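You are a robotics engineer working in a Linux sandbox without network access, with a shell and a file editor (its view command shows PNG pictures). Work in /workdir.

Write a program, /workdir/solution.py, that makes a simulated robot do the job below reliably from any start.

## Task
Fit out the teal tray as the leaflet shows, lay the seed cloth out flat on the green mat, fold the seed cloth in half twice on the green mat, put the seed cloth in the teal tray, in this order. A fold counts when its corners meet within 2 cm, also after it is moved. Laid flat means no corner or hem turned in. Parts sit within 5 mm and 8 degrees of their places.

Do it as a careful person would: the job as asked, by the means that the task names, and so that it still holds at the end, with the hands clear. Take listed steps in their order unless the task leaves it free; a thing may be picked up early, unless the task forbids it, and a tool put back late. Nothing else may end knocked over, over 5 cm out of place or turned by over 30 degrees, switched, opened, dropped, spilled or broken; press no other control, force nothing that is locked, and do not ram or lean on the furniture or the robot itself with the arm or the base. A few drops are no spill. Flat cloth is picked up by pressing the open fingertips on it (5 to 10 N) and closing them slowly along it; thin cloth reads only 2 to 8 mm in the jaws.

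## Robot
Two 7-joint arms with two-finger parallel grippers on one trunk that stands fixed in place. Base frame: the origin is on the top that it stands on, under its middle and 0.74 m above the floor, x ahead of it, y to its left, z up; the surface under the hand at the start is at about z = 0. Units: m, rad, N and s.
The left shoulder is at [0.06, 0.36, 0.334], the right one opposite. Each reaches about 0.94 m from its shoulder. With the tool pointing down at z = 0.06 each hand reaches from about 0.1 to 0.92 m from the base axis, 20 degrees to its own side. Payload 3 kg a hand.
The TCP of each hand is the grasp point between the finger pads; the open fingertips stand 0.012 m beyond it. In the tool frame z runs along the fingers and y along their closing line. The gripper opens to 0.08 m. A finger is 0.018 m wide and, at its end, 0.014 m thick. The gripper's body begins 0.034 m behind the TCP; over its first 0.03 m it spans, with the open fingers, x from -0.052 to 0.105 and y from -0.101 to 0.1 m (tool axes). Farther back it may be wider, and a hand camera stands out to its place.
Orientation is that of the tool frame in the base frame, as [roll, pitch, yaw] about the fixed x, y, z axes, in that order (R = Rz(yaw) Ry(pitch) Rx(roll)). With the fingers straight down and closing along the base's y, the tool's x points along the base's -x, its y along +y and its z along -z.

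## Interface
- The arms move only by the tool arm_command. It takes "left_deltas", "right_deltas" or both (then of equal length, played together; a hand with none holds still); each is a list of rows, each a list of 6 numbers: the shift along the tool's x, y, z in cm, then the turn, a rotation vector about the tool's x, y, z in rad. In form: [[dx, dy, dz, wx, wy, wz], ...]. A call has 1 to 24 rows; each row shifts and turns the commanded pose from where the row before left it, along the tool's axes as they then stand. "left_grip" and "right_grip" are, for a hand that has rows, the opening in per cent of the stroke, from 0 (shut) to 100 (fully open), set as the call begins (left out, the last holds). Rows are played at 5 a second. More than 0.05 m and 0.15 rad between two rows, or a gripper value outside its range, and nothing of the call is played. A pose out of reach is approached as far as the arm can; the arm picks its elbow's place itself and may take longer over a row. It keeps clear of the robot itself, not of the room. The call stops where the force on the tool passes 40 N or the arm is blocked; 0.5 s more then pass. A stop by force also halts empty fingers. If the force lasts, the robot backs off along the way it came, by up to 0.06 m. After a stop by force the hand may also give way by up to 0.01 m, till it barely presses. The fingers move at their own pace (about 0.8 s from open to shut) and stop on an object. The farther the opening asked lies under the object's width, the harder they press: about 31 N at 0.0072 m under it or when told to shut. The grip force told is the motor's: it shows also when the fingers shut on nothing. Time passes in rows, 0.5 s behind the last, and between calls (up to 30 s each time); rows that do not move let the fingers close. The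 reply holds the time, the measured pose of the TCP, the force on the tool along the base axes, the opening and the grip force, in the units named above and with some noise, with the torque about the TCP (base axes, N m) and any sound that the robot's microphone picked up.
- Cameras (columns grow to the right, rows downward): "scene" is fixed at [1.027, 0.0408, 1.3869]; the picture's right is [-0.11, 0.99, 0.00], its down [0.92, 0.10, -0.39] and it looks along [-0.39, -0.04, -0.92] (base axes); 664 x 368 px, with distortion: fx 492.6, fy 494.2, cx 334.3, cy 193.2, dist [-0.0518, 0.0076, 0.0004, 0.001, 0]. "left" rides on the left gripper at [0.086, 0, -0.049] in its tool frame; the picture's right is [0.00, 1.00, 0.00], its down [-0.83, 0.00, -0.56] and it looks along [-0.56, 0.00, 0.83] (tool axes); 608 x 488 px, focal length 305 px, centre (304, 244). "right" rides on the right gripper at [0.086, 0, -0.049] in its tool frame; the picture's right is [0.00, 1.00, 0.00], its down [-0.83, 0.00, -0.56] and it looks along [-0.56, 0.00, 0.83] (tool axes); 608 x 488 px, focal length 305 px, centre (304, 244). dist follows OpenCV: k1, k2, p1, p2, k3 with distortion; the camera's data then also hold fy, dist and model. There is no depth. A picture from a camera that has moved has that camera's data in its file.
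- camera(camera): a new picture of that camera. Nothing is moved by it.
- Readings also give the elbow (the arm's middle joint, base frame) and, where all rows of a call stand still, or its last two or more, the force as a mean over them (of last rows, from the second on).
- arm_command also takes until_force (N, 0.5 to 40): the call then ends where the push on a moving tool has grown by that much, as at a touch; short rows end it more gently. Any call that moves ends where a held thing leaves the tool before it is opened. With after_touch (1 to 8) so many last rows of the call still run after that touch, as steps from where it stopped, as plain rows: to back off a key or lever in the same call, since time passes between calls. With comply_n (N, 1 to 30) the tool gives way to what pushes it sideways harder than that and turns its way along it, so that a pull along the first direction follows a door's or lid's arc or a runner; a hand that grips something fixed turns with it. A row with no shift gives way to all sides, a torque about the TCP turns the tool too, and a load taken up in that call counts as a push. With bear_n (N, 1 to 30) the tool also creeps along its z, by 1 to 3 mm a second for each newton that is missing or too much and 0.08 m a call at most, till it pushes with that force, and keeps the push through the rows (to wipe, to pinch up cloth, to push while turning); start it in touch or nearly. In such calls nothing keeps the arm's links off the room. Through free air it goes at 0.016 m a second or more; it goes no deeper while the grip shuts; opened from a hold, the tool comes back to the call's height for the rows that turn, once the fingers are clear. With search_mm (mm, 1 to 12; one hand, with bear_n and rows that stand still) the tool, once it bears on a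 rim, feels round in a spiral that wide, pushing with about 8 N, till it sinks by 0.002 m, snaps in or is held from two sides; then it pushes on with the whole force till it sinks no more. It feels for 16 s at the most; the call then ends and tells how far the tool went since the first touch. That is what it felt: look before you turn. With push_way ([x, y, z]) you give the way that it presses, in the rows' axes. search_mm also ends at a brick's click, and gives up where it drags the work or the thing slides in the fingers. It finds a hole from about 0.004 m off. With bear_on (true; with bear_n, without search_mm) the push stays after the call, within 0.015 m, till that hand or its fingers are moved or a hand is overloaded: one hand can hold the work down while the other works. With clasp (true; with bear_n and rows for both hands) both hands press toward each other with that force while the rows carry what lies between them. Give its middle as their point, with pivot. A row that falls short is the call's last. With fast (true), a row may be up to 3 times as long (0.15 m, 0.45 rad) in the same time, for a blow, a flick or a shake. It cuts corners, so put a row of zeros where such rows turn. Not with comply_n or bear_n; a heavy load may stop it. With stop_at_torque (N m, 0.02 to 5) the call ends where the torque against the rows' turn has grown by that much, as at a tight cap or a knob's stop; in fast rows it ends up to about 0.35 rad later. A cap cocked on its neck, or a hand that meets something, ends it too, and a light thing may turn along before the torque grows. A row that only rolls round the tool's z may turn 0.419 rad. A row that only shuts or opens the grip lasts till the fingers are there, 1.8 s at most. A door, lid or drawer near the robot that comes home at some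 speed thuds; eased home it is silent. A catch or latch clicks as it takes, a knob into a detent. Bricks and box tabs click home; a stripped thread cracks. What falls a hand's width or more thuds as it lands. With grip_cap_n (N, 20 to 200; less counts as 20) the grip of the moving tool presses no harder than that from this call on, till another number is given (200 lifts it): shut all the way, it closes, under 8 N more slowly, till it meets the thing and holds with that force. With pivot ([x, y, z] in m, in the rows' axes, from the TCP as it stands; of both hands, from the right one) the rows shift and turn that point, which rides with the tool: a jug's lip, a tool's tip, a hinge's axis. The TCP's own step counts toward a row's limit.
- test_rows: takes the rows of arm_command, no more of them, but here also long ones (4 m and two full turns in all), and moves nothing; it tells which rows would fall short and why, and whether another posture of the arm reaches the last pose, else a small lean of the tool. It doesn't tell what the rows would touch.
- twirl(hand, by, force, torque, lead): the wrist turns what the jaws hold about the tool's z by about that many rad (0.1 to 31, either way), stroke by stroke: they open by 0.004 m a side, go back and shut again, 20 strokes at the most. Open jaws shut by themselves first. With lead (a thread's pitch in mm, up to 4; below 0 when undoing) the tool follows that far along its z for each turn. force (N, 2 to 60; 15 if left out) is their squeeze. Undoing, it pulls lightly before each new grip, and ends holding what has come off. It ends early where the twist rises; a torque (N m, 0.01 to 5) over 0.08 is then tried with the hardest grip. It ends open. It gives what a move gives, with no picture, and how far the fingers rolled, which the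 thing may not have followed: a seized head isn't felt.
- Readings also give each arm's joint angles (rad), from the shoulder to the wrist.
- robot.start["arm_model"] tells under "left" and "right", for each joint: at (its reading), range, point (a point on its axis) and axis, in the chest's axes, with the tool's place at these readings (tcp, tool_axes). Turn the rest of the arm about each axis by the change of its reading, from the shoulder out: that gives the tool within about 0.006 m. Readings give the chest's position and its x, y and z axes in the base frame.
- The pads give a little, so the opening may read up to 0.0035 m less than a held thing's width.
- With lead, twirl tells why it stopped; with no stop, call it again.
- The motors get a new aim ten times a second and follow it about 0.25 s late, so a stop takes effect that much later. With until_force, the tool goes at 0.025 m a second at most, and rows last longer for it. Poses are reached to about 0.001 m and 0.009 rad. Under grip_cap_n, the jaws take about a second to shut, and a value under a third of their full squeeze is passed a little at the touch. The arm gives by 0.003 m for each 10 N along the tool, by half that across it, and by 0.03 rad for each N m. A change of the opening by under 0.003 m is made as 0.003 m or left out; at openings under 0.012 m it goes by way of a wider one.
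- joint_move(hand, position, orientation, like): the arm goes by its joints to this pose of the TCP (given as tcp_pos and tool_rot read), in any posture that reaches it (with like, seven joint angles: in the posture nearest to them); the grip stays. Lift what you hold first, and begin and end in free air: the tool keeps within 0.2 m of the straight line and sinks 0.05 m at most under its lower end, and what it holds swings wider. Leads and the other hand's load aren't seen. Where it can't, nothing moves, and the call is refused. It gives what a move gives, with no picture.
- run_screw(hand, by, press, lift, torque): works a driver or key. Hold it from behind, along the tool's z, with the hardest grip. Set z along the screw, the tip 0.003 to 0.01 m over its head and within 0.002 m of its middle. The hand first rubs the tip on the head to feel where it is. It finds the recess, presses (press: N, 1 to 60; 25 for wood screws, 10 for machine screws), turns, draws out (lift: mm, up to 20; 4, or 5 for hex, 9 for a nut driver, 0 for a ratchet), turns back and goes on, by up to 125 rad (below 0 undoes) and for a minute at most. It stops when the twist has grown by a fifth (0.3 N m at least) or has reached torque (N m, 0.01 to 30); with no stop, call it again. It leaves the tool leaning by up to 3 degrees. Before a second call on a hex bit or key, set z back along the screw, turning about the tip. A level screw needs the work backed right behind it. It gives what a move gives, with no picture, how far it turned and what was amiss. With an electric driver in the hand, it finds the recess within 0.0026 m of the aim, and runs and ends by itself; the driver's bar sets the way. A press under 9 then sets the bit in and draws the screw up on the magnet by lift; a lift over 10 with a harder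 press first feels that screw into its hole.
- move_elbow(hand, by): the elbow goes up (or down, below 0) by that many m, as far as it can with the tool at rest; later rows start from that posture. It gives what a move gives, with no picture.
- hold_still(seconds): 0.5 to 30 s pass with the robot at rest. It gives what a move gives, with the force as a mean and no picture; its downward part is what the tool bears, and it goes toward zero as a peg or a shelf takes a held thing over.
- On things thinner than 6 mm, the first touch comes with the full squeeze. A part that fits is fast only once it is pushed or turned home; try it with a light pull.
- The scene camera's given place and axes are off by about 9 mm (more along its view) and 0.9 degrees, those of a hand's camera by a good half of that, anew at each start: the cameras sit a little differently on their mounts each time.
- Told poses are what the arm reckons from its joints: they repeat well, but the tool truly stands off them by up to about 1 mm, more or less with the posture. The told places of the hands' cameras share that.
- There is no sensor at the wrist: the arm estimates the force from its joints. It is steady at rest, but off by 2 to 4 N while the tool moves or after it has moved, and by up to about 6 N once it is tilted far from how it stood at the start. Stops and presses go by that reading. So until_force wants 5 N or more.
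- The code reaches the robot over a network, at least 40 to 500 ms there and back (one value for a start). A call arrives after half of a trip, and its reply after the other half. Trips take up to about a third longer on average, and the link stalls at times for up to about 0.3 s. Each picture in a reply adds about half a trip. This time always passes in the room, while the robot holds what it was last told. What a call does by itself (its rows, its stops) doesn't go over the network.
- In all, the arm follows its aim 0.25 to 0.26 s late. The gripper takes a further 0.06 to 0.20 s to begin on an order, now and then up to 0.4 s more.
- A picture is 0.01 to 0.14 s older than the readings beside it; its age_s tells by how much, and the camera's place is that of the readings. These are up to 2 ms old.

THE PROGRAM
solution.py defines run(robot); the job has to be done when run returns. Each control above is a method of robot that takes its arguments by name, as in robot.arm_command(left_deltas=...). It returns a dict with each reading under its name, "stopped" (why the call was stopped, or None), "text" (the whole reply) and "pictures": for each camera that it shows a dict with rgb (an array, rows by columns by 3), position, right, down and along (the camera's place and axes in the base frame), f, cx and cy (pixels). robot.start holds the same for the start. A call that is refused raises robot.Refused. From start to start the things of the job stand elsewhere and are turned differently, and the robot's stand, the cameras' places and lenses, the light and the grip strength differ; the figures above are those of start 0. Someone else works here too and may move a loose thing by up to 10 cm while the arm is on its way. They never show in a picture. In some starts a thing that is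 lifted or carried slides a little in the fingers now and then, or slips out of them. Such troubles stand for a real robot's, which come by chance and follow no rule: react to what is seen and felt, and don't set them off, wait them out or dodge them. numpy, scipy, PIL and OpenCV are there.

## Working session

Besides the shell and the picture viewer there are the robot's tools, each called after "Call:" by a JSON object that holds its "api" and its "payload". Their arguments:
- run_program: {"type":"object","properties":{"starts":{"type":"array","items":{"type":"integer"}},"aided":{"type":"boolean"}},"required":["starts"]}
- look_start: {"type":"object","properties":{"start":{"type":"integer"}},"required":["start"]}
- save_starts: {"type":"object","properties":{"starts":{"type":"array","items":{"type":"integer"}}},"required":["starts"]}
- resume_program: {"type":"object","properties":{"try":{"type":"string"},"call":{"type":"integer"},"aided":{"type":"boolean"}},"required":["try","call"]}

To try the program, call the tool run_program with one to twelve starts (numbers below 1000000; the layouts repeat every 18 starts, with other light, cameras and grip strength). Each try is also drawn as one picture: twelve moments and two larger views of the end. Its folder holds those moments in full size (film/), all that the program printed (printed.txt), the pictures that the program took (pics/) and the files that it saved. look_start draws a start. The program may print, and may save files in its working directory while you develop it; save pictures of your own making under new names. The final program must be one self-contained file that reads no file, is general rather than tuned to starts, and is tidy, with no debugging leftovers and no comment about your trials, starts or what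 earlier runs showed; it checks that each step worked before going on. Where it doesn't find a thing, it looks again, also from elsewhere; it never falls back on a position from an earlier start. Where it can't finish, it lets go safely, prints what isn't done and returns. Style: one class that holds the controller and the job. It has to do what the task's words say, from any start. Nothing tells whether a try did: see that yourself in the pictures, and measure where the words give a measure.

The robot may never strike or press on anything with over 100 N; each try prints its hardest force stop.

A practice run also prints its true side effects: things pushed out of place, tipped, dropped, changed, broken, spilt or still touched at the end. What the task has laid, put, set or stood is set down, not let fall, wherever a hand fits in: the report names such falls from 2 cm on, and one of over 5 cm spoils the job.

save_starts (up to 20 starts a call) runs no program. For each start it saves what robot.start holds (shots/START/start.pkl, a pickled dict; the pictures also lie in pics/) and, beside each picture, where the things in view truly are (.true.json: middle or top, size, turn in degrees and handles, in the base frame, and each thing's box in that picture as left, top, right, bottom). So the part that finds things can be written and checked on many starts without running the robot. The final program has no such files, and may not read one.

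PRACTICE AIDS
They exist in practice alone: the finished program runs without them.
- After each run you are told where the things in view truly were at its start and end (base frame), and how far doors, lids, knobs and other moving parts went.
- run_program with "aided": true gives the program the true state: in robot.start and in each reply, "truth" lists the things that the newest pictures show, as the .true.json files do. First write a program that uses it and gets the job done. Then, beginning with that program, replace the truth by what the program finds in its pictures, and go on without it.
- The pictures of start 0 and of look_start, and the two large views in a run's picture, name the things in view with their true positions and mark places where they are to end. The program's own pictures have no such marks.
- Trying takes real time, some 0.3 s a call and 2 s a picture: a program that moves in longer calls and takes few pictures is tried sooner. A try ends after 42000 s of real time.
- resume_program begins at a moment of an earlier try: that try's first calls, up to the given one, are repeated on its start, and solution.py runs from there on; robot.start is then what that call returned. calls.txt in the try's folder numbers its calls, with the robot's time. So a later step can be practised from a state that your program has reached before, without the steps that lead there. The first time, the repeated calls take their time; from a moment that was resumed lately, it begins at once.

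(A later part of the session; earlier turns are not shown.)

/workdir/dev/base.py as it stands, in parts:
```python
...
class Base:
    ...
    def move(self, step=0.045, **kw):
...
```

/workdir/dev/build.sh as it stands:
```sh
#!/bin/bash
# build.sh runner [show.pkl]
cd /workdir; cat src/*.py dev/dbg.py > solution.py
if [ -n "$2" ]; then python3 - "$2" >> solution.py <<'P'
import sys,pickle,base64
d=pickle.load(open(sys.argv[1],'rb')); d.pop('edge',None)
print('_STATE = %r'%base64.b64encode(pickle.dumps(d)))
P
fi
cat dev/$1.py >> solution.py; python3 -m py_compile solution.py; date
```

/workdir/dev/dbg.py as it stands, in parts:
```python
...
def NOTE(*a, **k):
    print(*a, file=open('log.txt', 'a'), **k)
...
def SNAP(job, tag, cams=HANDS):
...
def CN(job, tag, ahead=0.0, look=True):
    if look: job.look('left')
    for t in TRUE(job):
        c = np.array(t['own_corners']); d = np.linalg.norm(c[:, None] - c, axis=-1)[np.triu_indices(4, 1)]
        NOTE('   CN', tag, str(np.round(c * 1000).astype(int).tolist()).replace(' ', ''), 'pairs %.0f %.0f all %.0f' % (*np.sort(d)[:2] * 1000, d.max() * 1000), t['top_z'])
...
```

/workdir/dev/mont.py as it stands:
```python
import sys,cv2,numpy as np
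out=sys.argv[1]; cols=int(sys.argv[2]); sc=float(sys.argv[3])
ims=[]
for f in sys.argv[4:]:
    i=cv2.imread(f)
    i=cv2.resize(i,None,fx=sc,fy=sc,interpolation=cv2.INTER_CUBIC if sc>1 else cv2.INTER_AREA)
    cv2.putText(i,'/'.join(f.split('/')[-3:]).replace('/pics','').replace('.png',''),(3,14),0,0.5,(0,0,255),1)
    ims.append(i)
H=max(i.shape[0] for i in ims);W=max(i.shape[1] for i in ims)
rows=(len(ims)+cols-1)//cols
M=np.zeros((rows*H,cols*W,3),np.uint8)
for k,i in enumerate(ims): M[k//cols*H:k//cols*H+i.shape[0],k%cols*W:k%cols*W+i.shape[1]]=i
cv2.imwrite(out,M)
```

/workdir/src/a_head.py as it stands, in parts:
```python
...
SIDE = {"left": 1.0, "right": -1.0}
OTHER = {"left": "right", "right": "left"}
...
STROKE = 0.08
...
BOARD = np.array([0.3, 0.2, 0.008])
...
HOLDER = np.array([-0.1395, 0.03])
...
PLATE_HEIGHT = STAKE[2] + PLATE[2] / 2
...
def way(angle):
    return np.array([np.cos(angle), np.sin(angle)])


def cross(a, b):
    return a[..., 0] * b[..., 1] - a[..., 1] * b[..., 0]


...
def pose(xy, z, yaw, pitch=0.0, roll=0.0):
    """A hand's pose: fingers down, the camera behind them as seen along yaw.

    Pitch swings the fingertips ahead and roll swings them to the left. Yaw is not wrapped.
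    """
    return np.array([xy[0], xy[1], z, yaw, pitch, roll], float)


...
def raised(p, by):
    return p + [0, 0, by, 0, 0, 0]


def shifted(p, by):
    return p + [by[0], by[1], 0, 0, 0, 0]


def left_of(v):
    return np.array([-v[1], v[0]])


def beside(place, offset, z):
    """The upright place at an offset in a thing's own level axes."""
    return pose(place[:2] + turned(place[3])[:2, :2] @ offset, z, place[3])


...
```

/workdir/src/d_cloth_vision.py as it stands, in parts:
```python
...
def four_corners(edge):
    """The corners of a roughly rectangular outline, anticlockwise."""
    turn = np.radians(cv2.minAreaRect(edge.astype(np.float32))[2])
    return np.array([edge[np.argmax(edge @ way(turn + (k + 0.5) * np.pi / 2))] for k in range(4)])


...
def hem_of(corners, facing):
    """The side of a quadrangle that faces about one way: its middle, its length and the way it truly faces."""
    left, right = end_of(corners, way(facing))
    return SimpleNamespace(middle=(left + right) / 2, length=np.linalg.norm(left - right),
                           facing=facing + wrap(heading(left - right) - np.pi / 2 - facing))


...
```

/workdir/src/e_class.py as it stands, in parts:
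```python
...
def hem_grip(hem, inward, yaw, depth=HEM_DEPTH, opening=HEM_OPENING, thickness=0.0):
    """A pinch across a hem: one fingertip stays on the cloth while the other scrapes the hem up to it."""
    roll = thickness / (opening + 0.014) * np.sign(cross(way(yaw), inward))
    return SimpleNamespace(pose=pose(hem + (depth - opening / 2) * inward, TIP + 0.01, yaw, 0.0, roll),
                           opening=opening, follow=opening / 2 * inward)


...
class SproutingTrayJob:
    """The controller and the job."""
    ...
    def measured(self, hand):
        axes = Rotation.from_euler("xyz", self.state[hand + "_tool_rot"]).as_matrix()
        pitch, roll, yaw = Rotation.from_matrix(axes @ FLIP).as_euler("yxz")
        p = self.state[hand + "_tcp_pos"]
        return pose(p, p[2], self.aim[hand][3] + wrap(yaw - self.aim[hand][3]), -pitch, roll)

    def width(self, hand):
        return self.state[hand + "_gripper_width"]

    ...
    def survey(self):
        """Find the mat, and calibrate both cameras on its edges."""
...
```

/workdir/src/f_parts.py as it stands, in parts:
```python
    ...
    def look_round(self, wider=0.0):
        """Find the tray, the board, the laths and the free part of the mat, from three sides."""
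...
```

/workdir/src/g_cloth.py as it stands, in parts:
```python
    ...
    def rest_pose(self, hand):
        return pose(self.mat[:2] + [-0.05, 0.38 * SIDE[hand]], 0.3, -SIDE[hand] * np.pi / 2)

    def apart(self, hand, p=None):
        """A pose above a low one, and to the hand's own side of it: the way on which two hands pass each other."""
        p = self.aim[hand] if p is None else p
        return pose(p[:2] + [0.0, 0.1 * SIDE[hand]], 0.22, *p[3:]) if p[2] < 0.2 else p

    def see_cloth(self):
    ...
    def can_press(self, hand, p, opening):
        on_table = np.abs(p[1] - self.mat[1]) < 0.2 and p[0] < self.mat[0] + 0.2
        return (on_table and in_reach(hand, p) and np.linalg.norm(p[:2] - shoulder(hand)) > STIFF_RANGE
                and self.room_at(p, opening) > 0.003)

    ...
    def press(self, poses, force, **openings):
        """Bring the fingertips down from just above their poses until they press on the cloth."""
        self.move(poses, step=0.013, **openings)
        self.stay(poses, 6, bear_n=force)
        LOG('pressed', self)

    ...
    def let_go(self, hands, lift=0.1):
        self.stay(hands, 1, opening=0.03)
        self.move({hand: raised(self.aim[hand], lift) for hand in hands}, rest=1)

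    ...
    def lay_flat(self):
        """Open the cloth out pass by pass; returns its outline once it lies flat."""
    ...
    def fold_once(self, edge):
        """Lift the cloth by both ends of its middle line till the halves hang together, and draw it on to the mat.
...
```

```bash
cd /workdir; for s in 1 2 4 6 7 8 10 11 14 15 16 17; do echo "== $s"; awk '/CN FOLDED/{f++} f==1' runs/053_start$s/log.txt | grep -E 'pressed|pinch ' | grep -v 'w0.[0-9] g[0-9]* | r .*pressed' | awk '/pressed/{p=$0} /pinch /{print substr(p,18,34), "->", substr($0,18,42)}' | sed 's/|.*//'; done; grep -A6 FORCE runs/053_start7/log.txt | cut -c1-420 | grep -v -E 'corners|shape' | head -24
```

```text
== 1
l [544 144  14] F[0 1 2] w43.7 g0  -> l [544 122  14] F[0 2 8] w6.1 g16 
== 2
l [550 198  14] F[ 1 -1  5] w43.7  -> l [550 175  14] F[2 0 8] w3.1 g11 
l [549 196  14] F[2 0 4] w43.4 g0  -> l [549 173  14] F[ 1 -2  9] w3.4 g33 
== 4
l [546 198  13] F[-1  1  4] w43.9  -> l [548 175  14] F[-1  1  9] w2.4 g37 
l [554 198  14] F[-1  1  3] w44.2  -> l [555 177  14] F[-3  3  7] w2.4 g37 
l [550 200  13] F[-2  1  4] w43.7  -> l [551 179  14] F[-2  3  8] w2.9 g37 
l [550 197  13] F[-2  2  4] w43.9  -> l [551 175  14] F[-1  6 10] w2.9 g37 
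== 6
l [532 150  14] F[ 0 -1  4] w43.4  -> l [533 128  14] F[0 2 8] w3.2 g21 
== 7
l [551  41  15] F[-2  1  5] w43.7  -> l [551  19  15] F[-1  3  8] w6.6 g7 
l [545  41  14] F[-2  2  3] w43.7  -> l [548  20  15] F[-2  3  7] w2.3 g23 
l [543  46  14] F[-1  1  3] w44.1  -> l [547  24  15] F[-1  2  9] w2.3 g34 
l [536  48  14] F[-2  2  4] w43.7  -> l [539  26  14] F[-2  0  8] w2.3 g34 
== 8
l [546 149  14] F[-1 -1  3] w44.1  -> l [546 127  14] F[0 1 7] w3.2 g27 
l [545 148  14] F[-1  0  4] w43.9  -> l [546 126  15] F[-1  2  8] w2.7 g27 
l [548 144  14] F[0 0 3] w43.9 g0  -> l [549 122  14] F[0 0 6] w2.9 g27 
l [549 146  14] F[-1  0  4] w43.9  -> l [550 124  14] F[-1  1  9] w2.9 g26 
== 10
l [548 199  13] F[-2 -2  4] w44.0  -> l [549 177  14] F[-1  3  8] w2.6 g28 
l [552 205  13] F[-3  0  5] w44.0  -> l [553 184  14] F[-3  3  9] w2.4 g28 
l [551 223  17] F[ 0 -2  5] w43.3  -> l [551 202  14] F[-2  0  6] w2.4 g28 
== 11
l [547 198  14] F[-1  0  2] w43.8  -> l [547 175  15] F[0 0 8] w1.5 g19 
l [553 192  14] F[-2  0  3] w44.1  -> l [552 171  14] F[-1  1  8] w3.0 g20 
== 14
l [546 147  14] F[-1  0  4] w43.9  -> l [547 126  14] F[-2  1  8] w2.9 g33 
l [549 144  14] F[-1  0  5] w43.4  -> l [550 122  14] F[-2  1  8] w4.9 g33 
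== 15
l [547 149  14] F[-1 -1  5] w43.9  -> l [548 128  14] F[1 0 8] w6.2 g22 
== 16
l [546 154  14] F[-2 -1  4] w43.7  -> l [547 130  14] F[-1  1  8] w6.8 g11 
== 17
l [544 200  13] F[ 2 -3  5] w43.8  -> l [544 177  14] F[ 2 -3  9] w2.6 g26 
l [545 197  13] F[ 2 -2  5] w43.8  -> l [545 175  14] F[ 2 -1  8] w2.9 g26 
l [559 206  14] F[ 1 -1  5] w44.0  -> l [558 183  14] F[ 1 -2 10] w2.6 g26 
l [556 206  14] F[ 2 -1  4] w44.0  -> l [557 184  15] F[4 2 9] w2.4 g26 
FORCE {'step': 0.0112, 'rest': 2, 'opening': 0.0, 'bear_n': 8} time: 532.1 | left_tcp_pos: [0.4599, 0.2843, 0.3] | left_tool_rot: [3.142, -0.002, 1.576] | left_force: [-0.7, 1.0, 1.7] | left_mean force: [-0.71, 1.01, 1.67] | left_torque: [-0.12, -0.11, 0.08] | left_gripper_width: 0.08 | left_grasp_force: 0.0 | left_joint angles: [0.04, -0.394, 0.143, 2.566, 0.063, 0.967, -1.429] | left_elbow: [0.0139, 0.3498, 0.6568]
 532.1 pinch     l [460 284 300] F[-1  1  2] w80.0 g0 | r [456  80  12] F[ 3 -2  9] w2.7 g33 | stopped in row 4 (right hand): the force on the tool passed its limit at 40 N (the readings are from after the rt871
 533.1 lifted    l [460 284 300] F[-1  1  2] w80.0 g0 | r [456  80  27] F[ 2  0 -1] w2.7 g34 |  rt874
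   unwind right [-0.4  -0.3   0.68  2.25  0.15  1.14 -1.38] [ 0.33 -0.23  0.    2.26 -0.05  1.12 -1.21] [-0. -0. -0. -3. -1. -8.]
show 6  area 0.28 open 0.30
--
FORCE {'rest': 5, 'bear_n': 8} time: 593.5 | left_tcp_pos: [0.4317, 0.0548, 0.0127] | left_tool_rot: [3.14, -0.002, 2.053] | left_force: [-0.4, 2.4, 0.9] | left_mean force: [-0.96, 1.24, 0.85] | left_torque: [-0.23, -0.04, -0.04] | left_gripper_width: 0.046 | left_grasp_force: 0.0 | left_joint angles: [0.545, 0.497, 0.105, 2.405, -0.215, 0.246, -0.243] | left_elbow: [0.2459, 0.237, 0.5721] | right_tcp_pos: [0.5645, -
 593.5 pressed   l [432  55  13] F[-1  1  1] w46.0 g0 | r [ 564 -174   18] F[0 1 6] w44.1 g0 | stopped in row 6 (left hand): the force on the tool passed its limit at 40 N (the readings are from after the  rt974
 594.9 pinch     l [432  55  13] F[-2  4  8] w2.3 g34 | r [ 571 -152   18] F[ 1 -2  7] w3.5 g8 |  rt980
 596.7 lifted    l [432  54  22] F[-1  0  0] w2.3 g35 | r [ 570 -152   29] F[1 0 0] w3.1 g6 |  rt986
 599.6 up        l [539  30 381] F[ 0  1 -1] w2.3 g34 | r [ 540 -221  380] F[ 1  2 -1] w3.1 g7 |  rt996
 601.6 stretched l [539  51 380] F[-1 -1  1] w2.3 g34 | r [ 540 -243  380] F[2 4 0] w3.5 g7 | stopped in row 4 (left hand): the force on the tool changed by as much as was asked; the commanded pose now li rt1003
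 610.9 laid      l [405  50  18] F[ 0 -2  0] w2.3 g34 | r [ 405 -242   19] F[3 3 3] w3.5 g7 |  rt1048
--
FORCE {'rest': 5, 'bear_n': 8} time: 654.5 | left_tcp_pos: [0.4181, 0.0571, 0.0127] | left_tool_rot: [3.14, -0.005, 2.59] | left_force: [-1.5, 0.4, 0.3] | left_mean force: [-0.18, 0.09, 1.06] | left_torque: [-0.06, -0.21, 0.03] | left_gripper_width: 0.046 | left_grasp_force: 0.0 | left_joint angles: [0.41, 0.496, 0.216, 2.429, -0.424, 0.255, 0.463] | left_elbow: [0.2561, 0.2559, 0.574] | right_tcp_pos: [0.703, -0.126
 654.5 pressed   l [418  57  13] F[0 0 1] w46.0 g0 | r [ 703 -126   16] F[1 0 4] w43.7 g0 | stopped in row 6 (left hand): the force on the tool passed its limit at 40 N (the readings are from after the  rt1146
 656.4 pinch     l [418  57  13] F[-1  1  0] w2.3 g34 | r [ 685 -138   16] F[0 1 7] w2.3 g34 |  rt1156
 657.4 lifted    l [419  57  27] F[-1  2  0] w2.3 g34 | r [ 684 -138   27] F[ 1  1 -1] w2.3 g34 |  rt1161
 660.4 up        l [540  70 380] F[-2  1  0] w2.3 g34 | r [ 539 -261  380] F[ 1  2 -1] w2.3 g33 |  rt1176
 662.8 stretched l [540 103 380] F[-1  0 -1] w2.3 g34 | r [ 540 -295  380] F[2 3 0] w2.3 g34 | stopped in row 5 (left hand): the force on the tool changed by as much as was asked; the commanded pose now li rt1184
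 671.8 laid      l [467  69  17] F[-2  2  0] w2.3 g34 | r [ 465 -260   19] F[2 1 0] w2.3 g34 |  rt1221
--
FORCE {'rest': 5, 'bear_n': 8} time: 686.1 | left_tcp_pos: [0.4453, 0.0652, 0.0124] | left_tool_rot: [-3.141, 0.004, 2.59] | left_force: [-1.0, 2.3, 3.1] | left_mean force: [-1.45, 0.96, 1.01] | left_torque: [-0.19, 0.01, 0.0] | left_gripper_width: 0.0441 | left_grasp_force: 0.1 | left_joint angles: [0.48, 0.506, 0.129, 2.393, -0.258, 0.251, 0.291] | left_elbow: [0.2542, 0.2471, 0.5709] | right_tcp_pos: [0.6482, -0.0
 686.1 pressed   l [445  65  12] F[-1  1  1] w44.1 g0 | r [648 -81  14] F[2 1 0] w44.1 g0 | stopped in row 5 (left hand): the force on the tool passed its limit at 40 N (the readings are from after the  rt1238
```

```bash
cd /workdir; python3 dev/mont.py v/a.png 6 0.62 runs/053_start7/show_0[1-9].png runs/053_start7/show_1[0-5].png runs/053_start4/show_08.png runs/053_start8/show_06.png runs/053_start17/show_12.png
```

```text
(no output)
```

View /workdir/v/a.png

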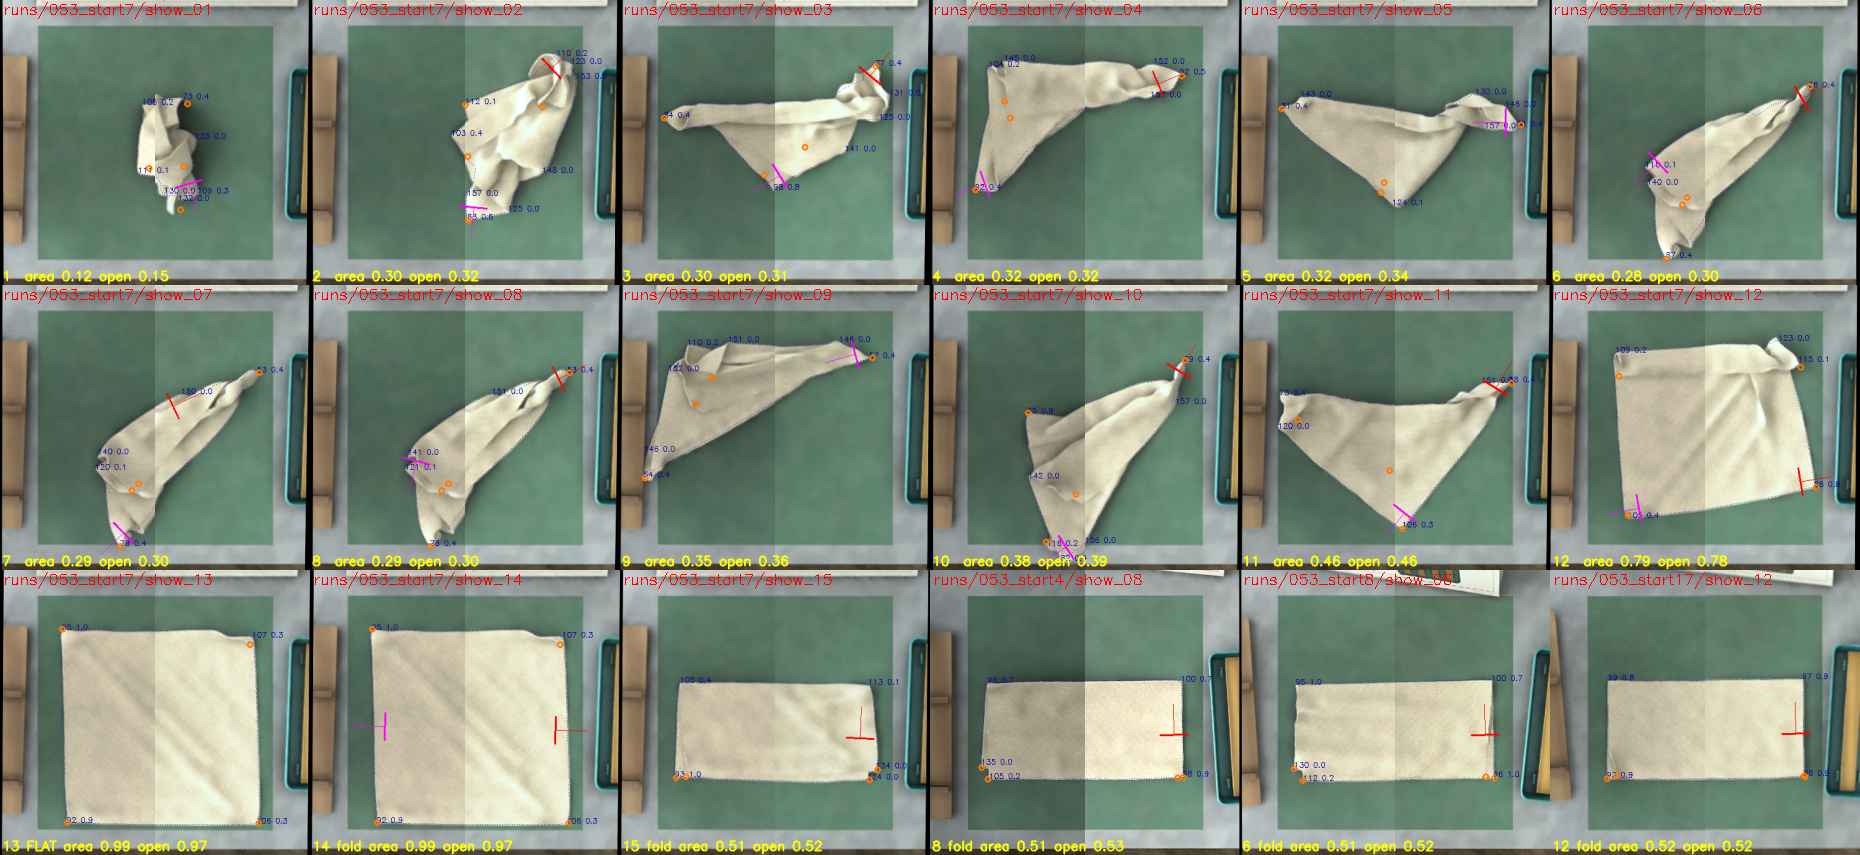

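```bash
cd /workdir; for s in 1 2 4 6 7 8 10 11 14 15 16 17; do echo "== $s"; awk '/CN FOLDED/{print; exit} {print}' runs/053_start$s/log.txt | grep -E 'corners|CN |shape' | tail -6 | sed 's/  */ /g' | cut -c1-150; done
```

```text
== 1
 shape [302. 273. 313. 311.] [ 87. 102. 92. 108.] [3. 4. 0. 0.]
 corners [[381, 140, 17], [402, -167, 15], [672, -176, 5], [689, 140, 2]] sides [308. 308. 270. 316.] 0.93 0.021
 CN pinched [[397,138,18],[420,-168,15],[656,-176,5],[670,140,2]] pairs 236 273 all 407 0.044
 CN up [[742,154,-42],[744,-151,-19],[774,-160,-27],[759,153,-41]] pairs 17 32 all 316 0.126
 CN laid [[614,160,1],[598,-155,1],[599,-161,7],[613,154,8]] pairs 9 9 all 321 0.04
 CN FOLDED [[614,160,1],[598,-155,1],[599,-161,7],[614,154,9]] pairs 9 10 all 321 0.009
== 2
 shape [301. 307. 301. 308.] [102. 107. 90. 103.] [0. 3. 2. 0.]
 corners [[386, -99, 15], [388, 211, 15], [685, 219, 6], [686, -93, 3]] sides [300. 310. 297. 312.] 0.97 0.016
 CN pinched [[403,-100,15],[407,213,15],[671,219,6],[671,-93,3]] pairs 264 268 all 417 0.028
 CN up [[755,-106,-42],[754,206,-38],[778,213,-44],[781,-99,-41]] pairs 26 27 all 320 0.112
 CN laid [[616,-107,1],[615,209,1],[617,212,2],[616,-100,4]] pairs 4 8 all 319 0.024
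 CN FOLDED [[616,-107,1],[615,209,1],[617,212,2],[616,-100,4]] pairs 4 8 all 319 0.008
== 4
 shape [301. 313. 314. 308.] [108. 99. 94. 93.] [4. 0. 0. 0.]
 corners [[377, -106, 15], [688, -118, 1], [690, 199, 1], [384, 197, 11]] sides [303. 312. 317. 306.] 0.98 0.016
 CN pinched [[411,-120,14],[669,-119,1],[673,199,1],[399,188,11]] pairs 258 274 all 413 0.029
 CN up [[744,-108,-22],[769,-102,-40],[766,215,-37],[742,200,-37]] pairs 28 31 all 324 0.113
 CN laid [[598,-113,1],[617,-102,2],[614,214,1],[615,204,1]] pairs 10 22 all 327 0.026
 CN FOLDED [[598,-112,1],[617,-102,2],[614,213,1],[615,204,1]] pairs 9 21 all 325 0.015
== 6
 shape [268. 309. 310. 307.] [109. 101. 95. 117.] [4. 0. 0. 0.]
 corners [[398, -154, 1], [405, 159, 18], [670, 180, 1], [707, -129, 10]] sides [310. 314. 266. 311.] 0.94 0.023
 CN pinched [[415,-152,1],[425,161,18],[657,177,1],[688,-132,10]] pairs 233 274 all 408 0.042
 CN up [[774,-145,-44],[744,163,-18],[772,168,-27],[796,-142,-34]] pairs 24 30 all 313 0.126
 CN laid [[614,-146,7],[597,170,1],[597,169,3],[610,-142,14]] pairs 2 9 all 317 0.04
 CN FOLDED [[614,-146,7],[598,170,1],[598,169,3],[610,-141,14]] pairs 2 9 all 316 0.014
== 7
 shape [300. 307. 311. 306.] [110. 112. 99. 91.] [0. 0. 0. 0.]
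 corners [[688, 71, 5], [400, 57, 19], [375, -246, 1], [687, -238, 5]] sides [309. 289. 305. 312.] 0.97 0.019
 CN pinched [[660,79,4],[423,60,19],[394,-247,1],[671,-234,5]] pairs 238 277 all 421 0.027
 CN up [[752,66,-29],[731,45,-22],[764,-256,-43],[767,-244,-37]] pairs 14 31 all 323 0.113
 CN laid [[593,73,6],[613,60,1],[615,-256,4],[613,-240,6]] pairs 16 24 all 330 0.024
 CN FOLDED [[602,69,8],[618,56,1],[615,-256,4],[613,-240,6]] pairs 16 22 all 325 0.016
== 8
 shape [301. 297. 310. 308.] [ 97. 107. 106. 107.] [0. 2. 0. 3.]
 corners [[669, -179, 1], [376, -133, 11], [399, 171, 6], [707, 130, 1]] sides [311. 297. 305. 311.] 0.97 0.015
 CN pinched [[632,-184,1],[394,-139,10],[415,170,6],[687,123,1]] pairs 242 276 all 415 0.029
 CN up [[757,-161,-14],[755,-145,-34],[749,161,-45],[761,144,-38]] pairs 22 26 all 324 0.113
 CN laid [[593,-162,1],[612,-149,10],[616,165,1],[613,151,3]] pairs 14 25 all 328 0.025
 CN FOLDED [[600,-158,1],[619,-144,10],[615,165,1],[613,151,3]] pairs 14 25 all 323 0.018
== 10
 shape [309. 310. 307. 304.] [106. 105. 107. 105.] [0. 1. 0. 2.]
 corners [[389, -102, 17], [384, 212, 15], [687, 217, 7], [688, -91, 13]] sides [299. 314. 303. 308.] 0.98 0.017
 CN pinched [[410,-103,17],[404,213,15],[668,219,8],[672,-89,13]] pairs 262 264 all 413 0.029
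 CN up [[745,-103,-36],[754,210,-38],[777,215,-40],[791,-93,-38]] pairs 24 47 all 320 0.113
 CN laid [[614,-107,1],[615,211,1],[614,213,10],[612,-96,15]] pairs 9 18 all 320 0.025
 CN FOLDED [[614,-106,1],[615,211,1],[614,213,10],[612,-96,15]] pairs 9 17 all 319 0.015
== 11
 shape [308. 306. 310. 305.] [ 96. 111. 91. 109.] [1. 0. 1. 0.]
 corners [[385, 212, 16], [389, -100, 15], [692, -107, 1], [691, 206, 1]] sides [306. 312. 303. 313.] 0.98 0.016
 CN pinched [[407,213,16],[411,-101,15],[664,-116,1],[677,201,1]] pairs 254 271 all 418 0.027
 CN up [[753,216,-41],[744,-95,-35],[754,-109,-35],[766,207,-43]] pairs 16 17 all 325 0.113
 CN laid [[616,214,1],[608,-103,1],[605,-112,2],[616,204,2]] pairs 10 10 all 326 0.027
 CN FOLDED [[616,214,1],[608,-103,1],[606,-112,2],[616,204,2]] pairs 9 10 all 326 0.008
== 14
 shape [304. 302. 308. 311.] [108. 95. 94. 106.] [4. 0. 1. 0.]
 corners [[378, -143, 12], [684, -114, 2], [640, 197, 1], [337, 160, 10]] sides [306. 308. 314. 305.] 0.97 0.012
 CN pinched [[397,-145,12],[666,-116,2],[623,197,1],[352,162,9]] pairs 271 273 all 419 0.028
 CN up [[761,-144,-39],[774,-147,-42],[798,162,-38],[757,163,-40]] pairs 14 41 all 310 0.113
 CN laid [[615,-150,1],[614,-151,7],[613,164,3],[613,166,1]] pairs 3 6 all 317 0.025
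 CN FOLDED [[615,-149,1],[616,-151,7],[613,164,3],[614,166,1]] pairs 3 6 all 317 0.008
== 15
 shape [308. 309. 315. 311.] [115. 103. 102. 90.] [1. 0. 0. 1.]
 corners [[706, -136, 3], [390, -151, 6], [382, 161, 16], [686, 176, 2]] sides [313. 316. 312. 305.] 0.99 0.016
 CN pinched [[686,-140,3],[406,-149,5],[401,162,15],[670,174,1]] pairs 270 280 all 417 0.028
 CN up [[779,-154,-42],[756,-147,-44],[759,164,-41],[774,159,-42]] pairs 16 24 all 319 0.113
 CN laid [[616,-151,4],[616,-149,1],[614,167,1],[615,162,3]] pairs 4 5 all 318 0.025
 CN FOLDED [[616,-151,5],[616,-149,1],[615,167,1],[615,162,3]] pairs 4 5 all 318 0.012
== 16
 shape [309. 308. 303. 305.] [105. 100. 108. 95.] [0. 0. 0. 0.]
 corners [[379, 114, 12], [687, 111, 1], [691, -196, 2], [385, -197, 1]] sides [311. 308. 307. 306.] 0.98 0.016
 CN pinched [[395,114,11],[670,114,1],[675,-198,4],[401,-198,1]] pairs 274 275 all 419 0.027
 CN up [[754,167,-42],[762,155,-37],[769,-150,-44],[743,-143,-41]] pairs 15 27 all 317 0.112
 CN laid [[615,169,1],[614,160,3],[615,-151,6],[615,-147,3]] pairs 5 9 all 320 0.024
 CN FOLDED [[615,169,1],[614,160,3],[615,-151,6],[615,-147,3]] pairs 5 9 all 320 0.011
== 17
 shape [302. 313. 303. 302.] [ 98. 110. 114. 118.] [0. 0. 0. 0.]
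 corners [[689, 215, 1], [684, -89, 21], [391, -105, 17], [389, 209, 16]] sides [300. 305. 293. 314.] 0.98 0.021
 CN pinched [[671,217,1],[670,-87,20],[413,-106,17],[411,209,16]] pairs 258 261 all 414 0.029
 CN up [[762,217,-37],[791,-83,-38],[751,-102,-40],[754,211,-38]] pairs 10 44 all 319 0.112
 CN laid [[613,216,2],[611,-88,22],[616,-103,1],[612,214,1]] pairs 2 26 all 319 0.026
 CN FOLDED [[613,216,2],[611,-88,22],[616,-103,1],[612,214,1]] pairs 2 26 all 319 0.022
```

```bash
cd /workdir; cat > dev/r_pinch.py <<'E'

def trial(job, hand, hem, inward, yaw, v):
    depth, opening, th, force, steps, pitch = [(0.034, 0.044, 0.0012, 8, 1, 0), (0.034, 0.044, 0.003, 8, 1, 0), (0.034, 0.044, 0.0012, 15, 1, 0),
        (0.034, 0.044, 0.0016, 8, 4, 0), (0.041, 0.052, 0.0018, 8, 1, 0), (0.055, 0.066, 0.0018, 8, 1, 0)][v]
    g = hem_grip(hem, inward, yaw, depth, opening, th)
    if not job.can_press(hand, g.pose, g.opening): return
    job.move({OTHER[hand]: [job.rest_pose(OTHER[hand])] * 3, hand: [job.apart(hand, g.pose), raised(g.pose, 0.12), raised(g.pose, 0.025)]}, **{hand + '_grip': 100 * opening / STROKE})
    job.press({hand: g.pose}, force)
    m = job.measured(hand); p0 = job.aim[hand].copy()
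    if steps == 1:
        job.move({hand: shifted(p0, g.follow)}, step=0.0112, rest=2, opening=0.0, bear_n=force)
    else:
        for o in (0.036, 0.028, 0.02, 0.013, 0.0):
            p = shifted(p0, g.follow * (1 - o / opening)); p[2] = job.aim[hand][2]; p[5] = g.pose[5] * (opening + 0.014) / (max(o, 0.016) + 0.014)
            job.move({hand: p}, step=0.0112, rest=1, opening=o, bear_n=force)
    m2 = job.measured(hand); w = job.width(hand)
    job.move({hand: raised(job.aim[hand], 0.025)}, opening=0.0, rest=2)
    NOTE('TRIAL v%d %s yaw %.1f z %.1f %.1f roll %.1f/%.1f w %.1f %.1f g%.0f' % (v, hand[0], yaw, m[2] * 1000, m2[2] * 1000, m[5] * 58, g.pose[5] * 58, w * 1000, job.width(hand) * 1000, job.state[hand + '_grasp_force']))
    SNAP(job, 'v%d w%.1f' % (v, job.width(hand) * 1000), [hand])
    job.move({hand: raised(job.aim[hand], -0.02)})
    job.let_go([hand])

def run(robot):
    global HEM_OPENING, PASSES
    PASSES = 8
    job = SproutingTrayJob(robot)
    job.survey(); job.look_round()
    job.label = None if job.board is None else beside(job.board, HOLDER, BOARD[2] + PLATE_HEIGHT)
    k = int(abs(job.mounts['left'][0]) * 1e7) % 6
    try:
        edge = job.lay_flat()
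        HEM_OPENING = 0.036
        for _ in range(3):
            made = job.fold_once(edge)
            edge = job.see_cloth(); CN(job, 'FOLDED' if made else 'MISSED', 0, False)
            if made: break
        for n, (hand, facing, aside) in enumerate((('left', np.pi / 2, 0.0), ('right', -np.pi / 2, 0.0), ('left', 0, 0.1), ('right', 0, -0.1), ('left', 0, 0.033), ('right', 0, -0.033))):
            hem = hem_of(four_corners(edge), facing); out = way(hem.facing)
            P = hem.middle + aside * left_of(out)
            near = edge[np.abs(cross(out, edge - P)) < 0.01] - P
            trial(job, hand, P + (near @ out).max() * out, -out, hem.facing - SIDE[hand] * np.pi / 2, (k + n) % 6)
            edge = job.see_cloth()
    except Trouble as e:
        print(e); NOTE('TROUBLE', e)
E
dev/build.sh r_pinch
```

```text
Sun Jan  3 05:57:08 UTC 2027
```

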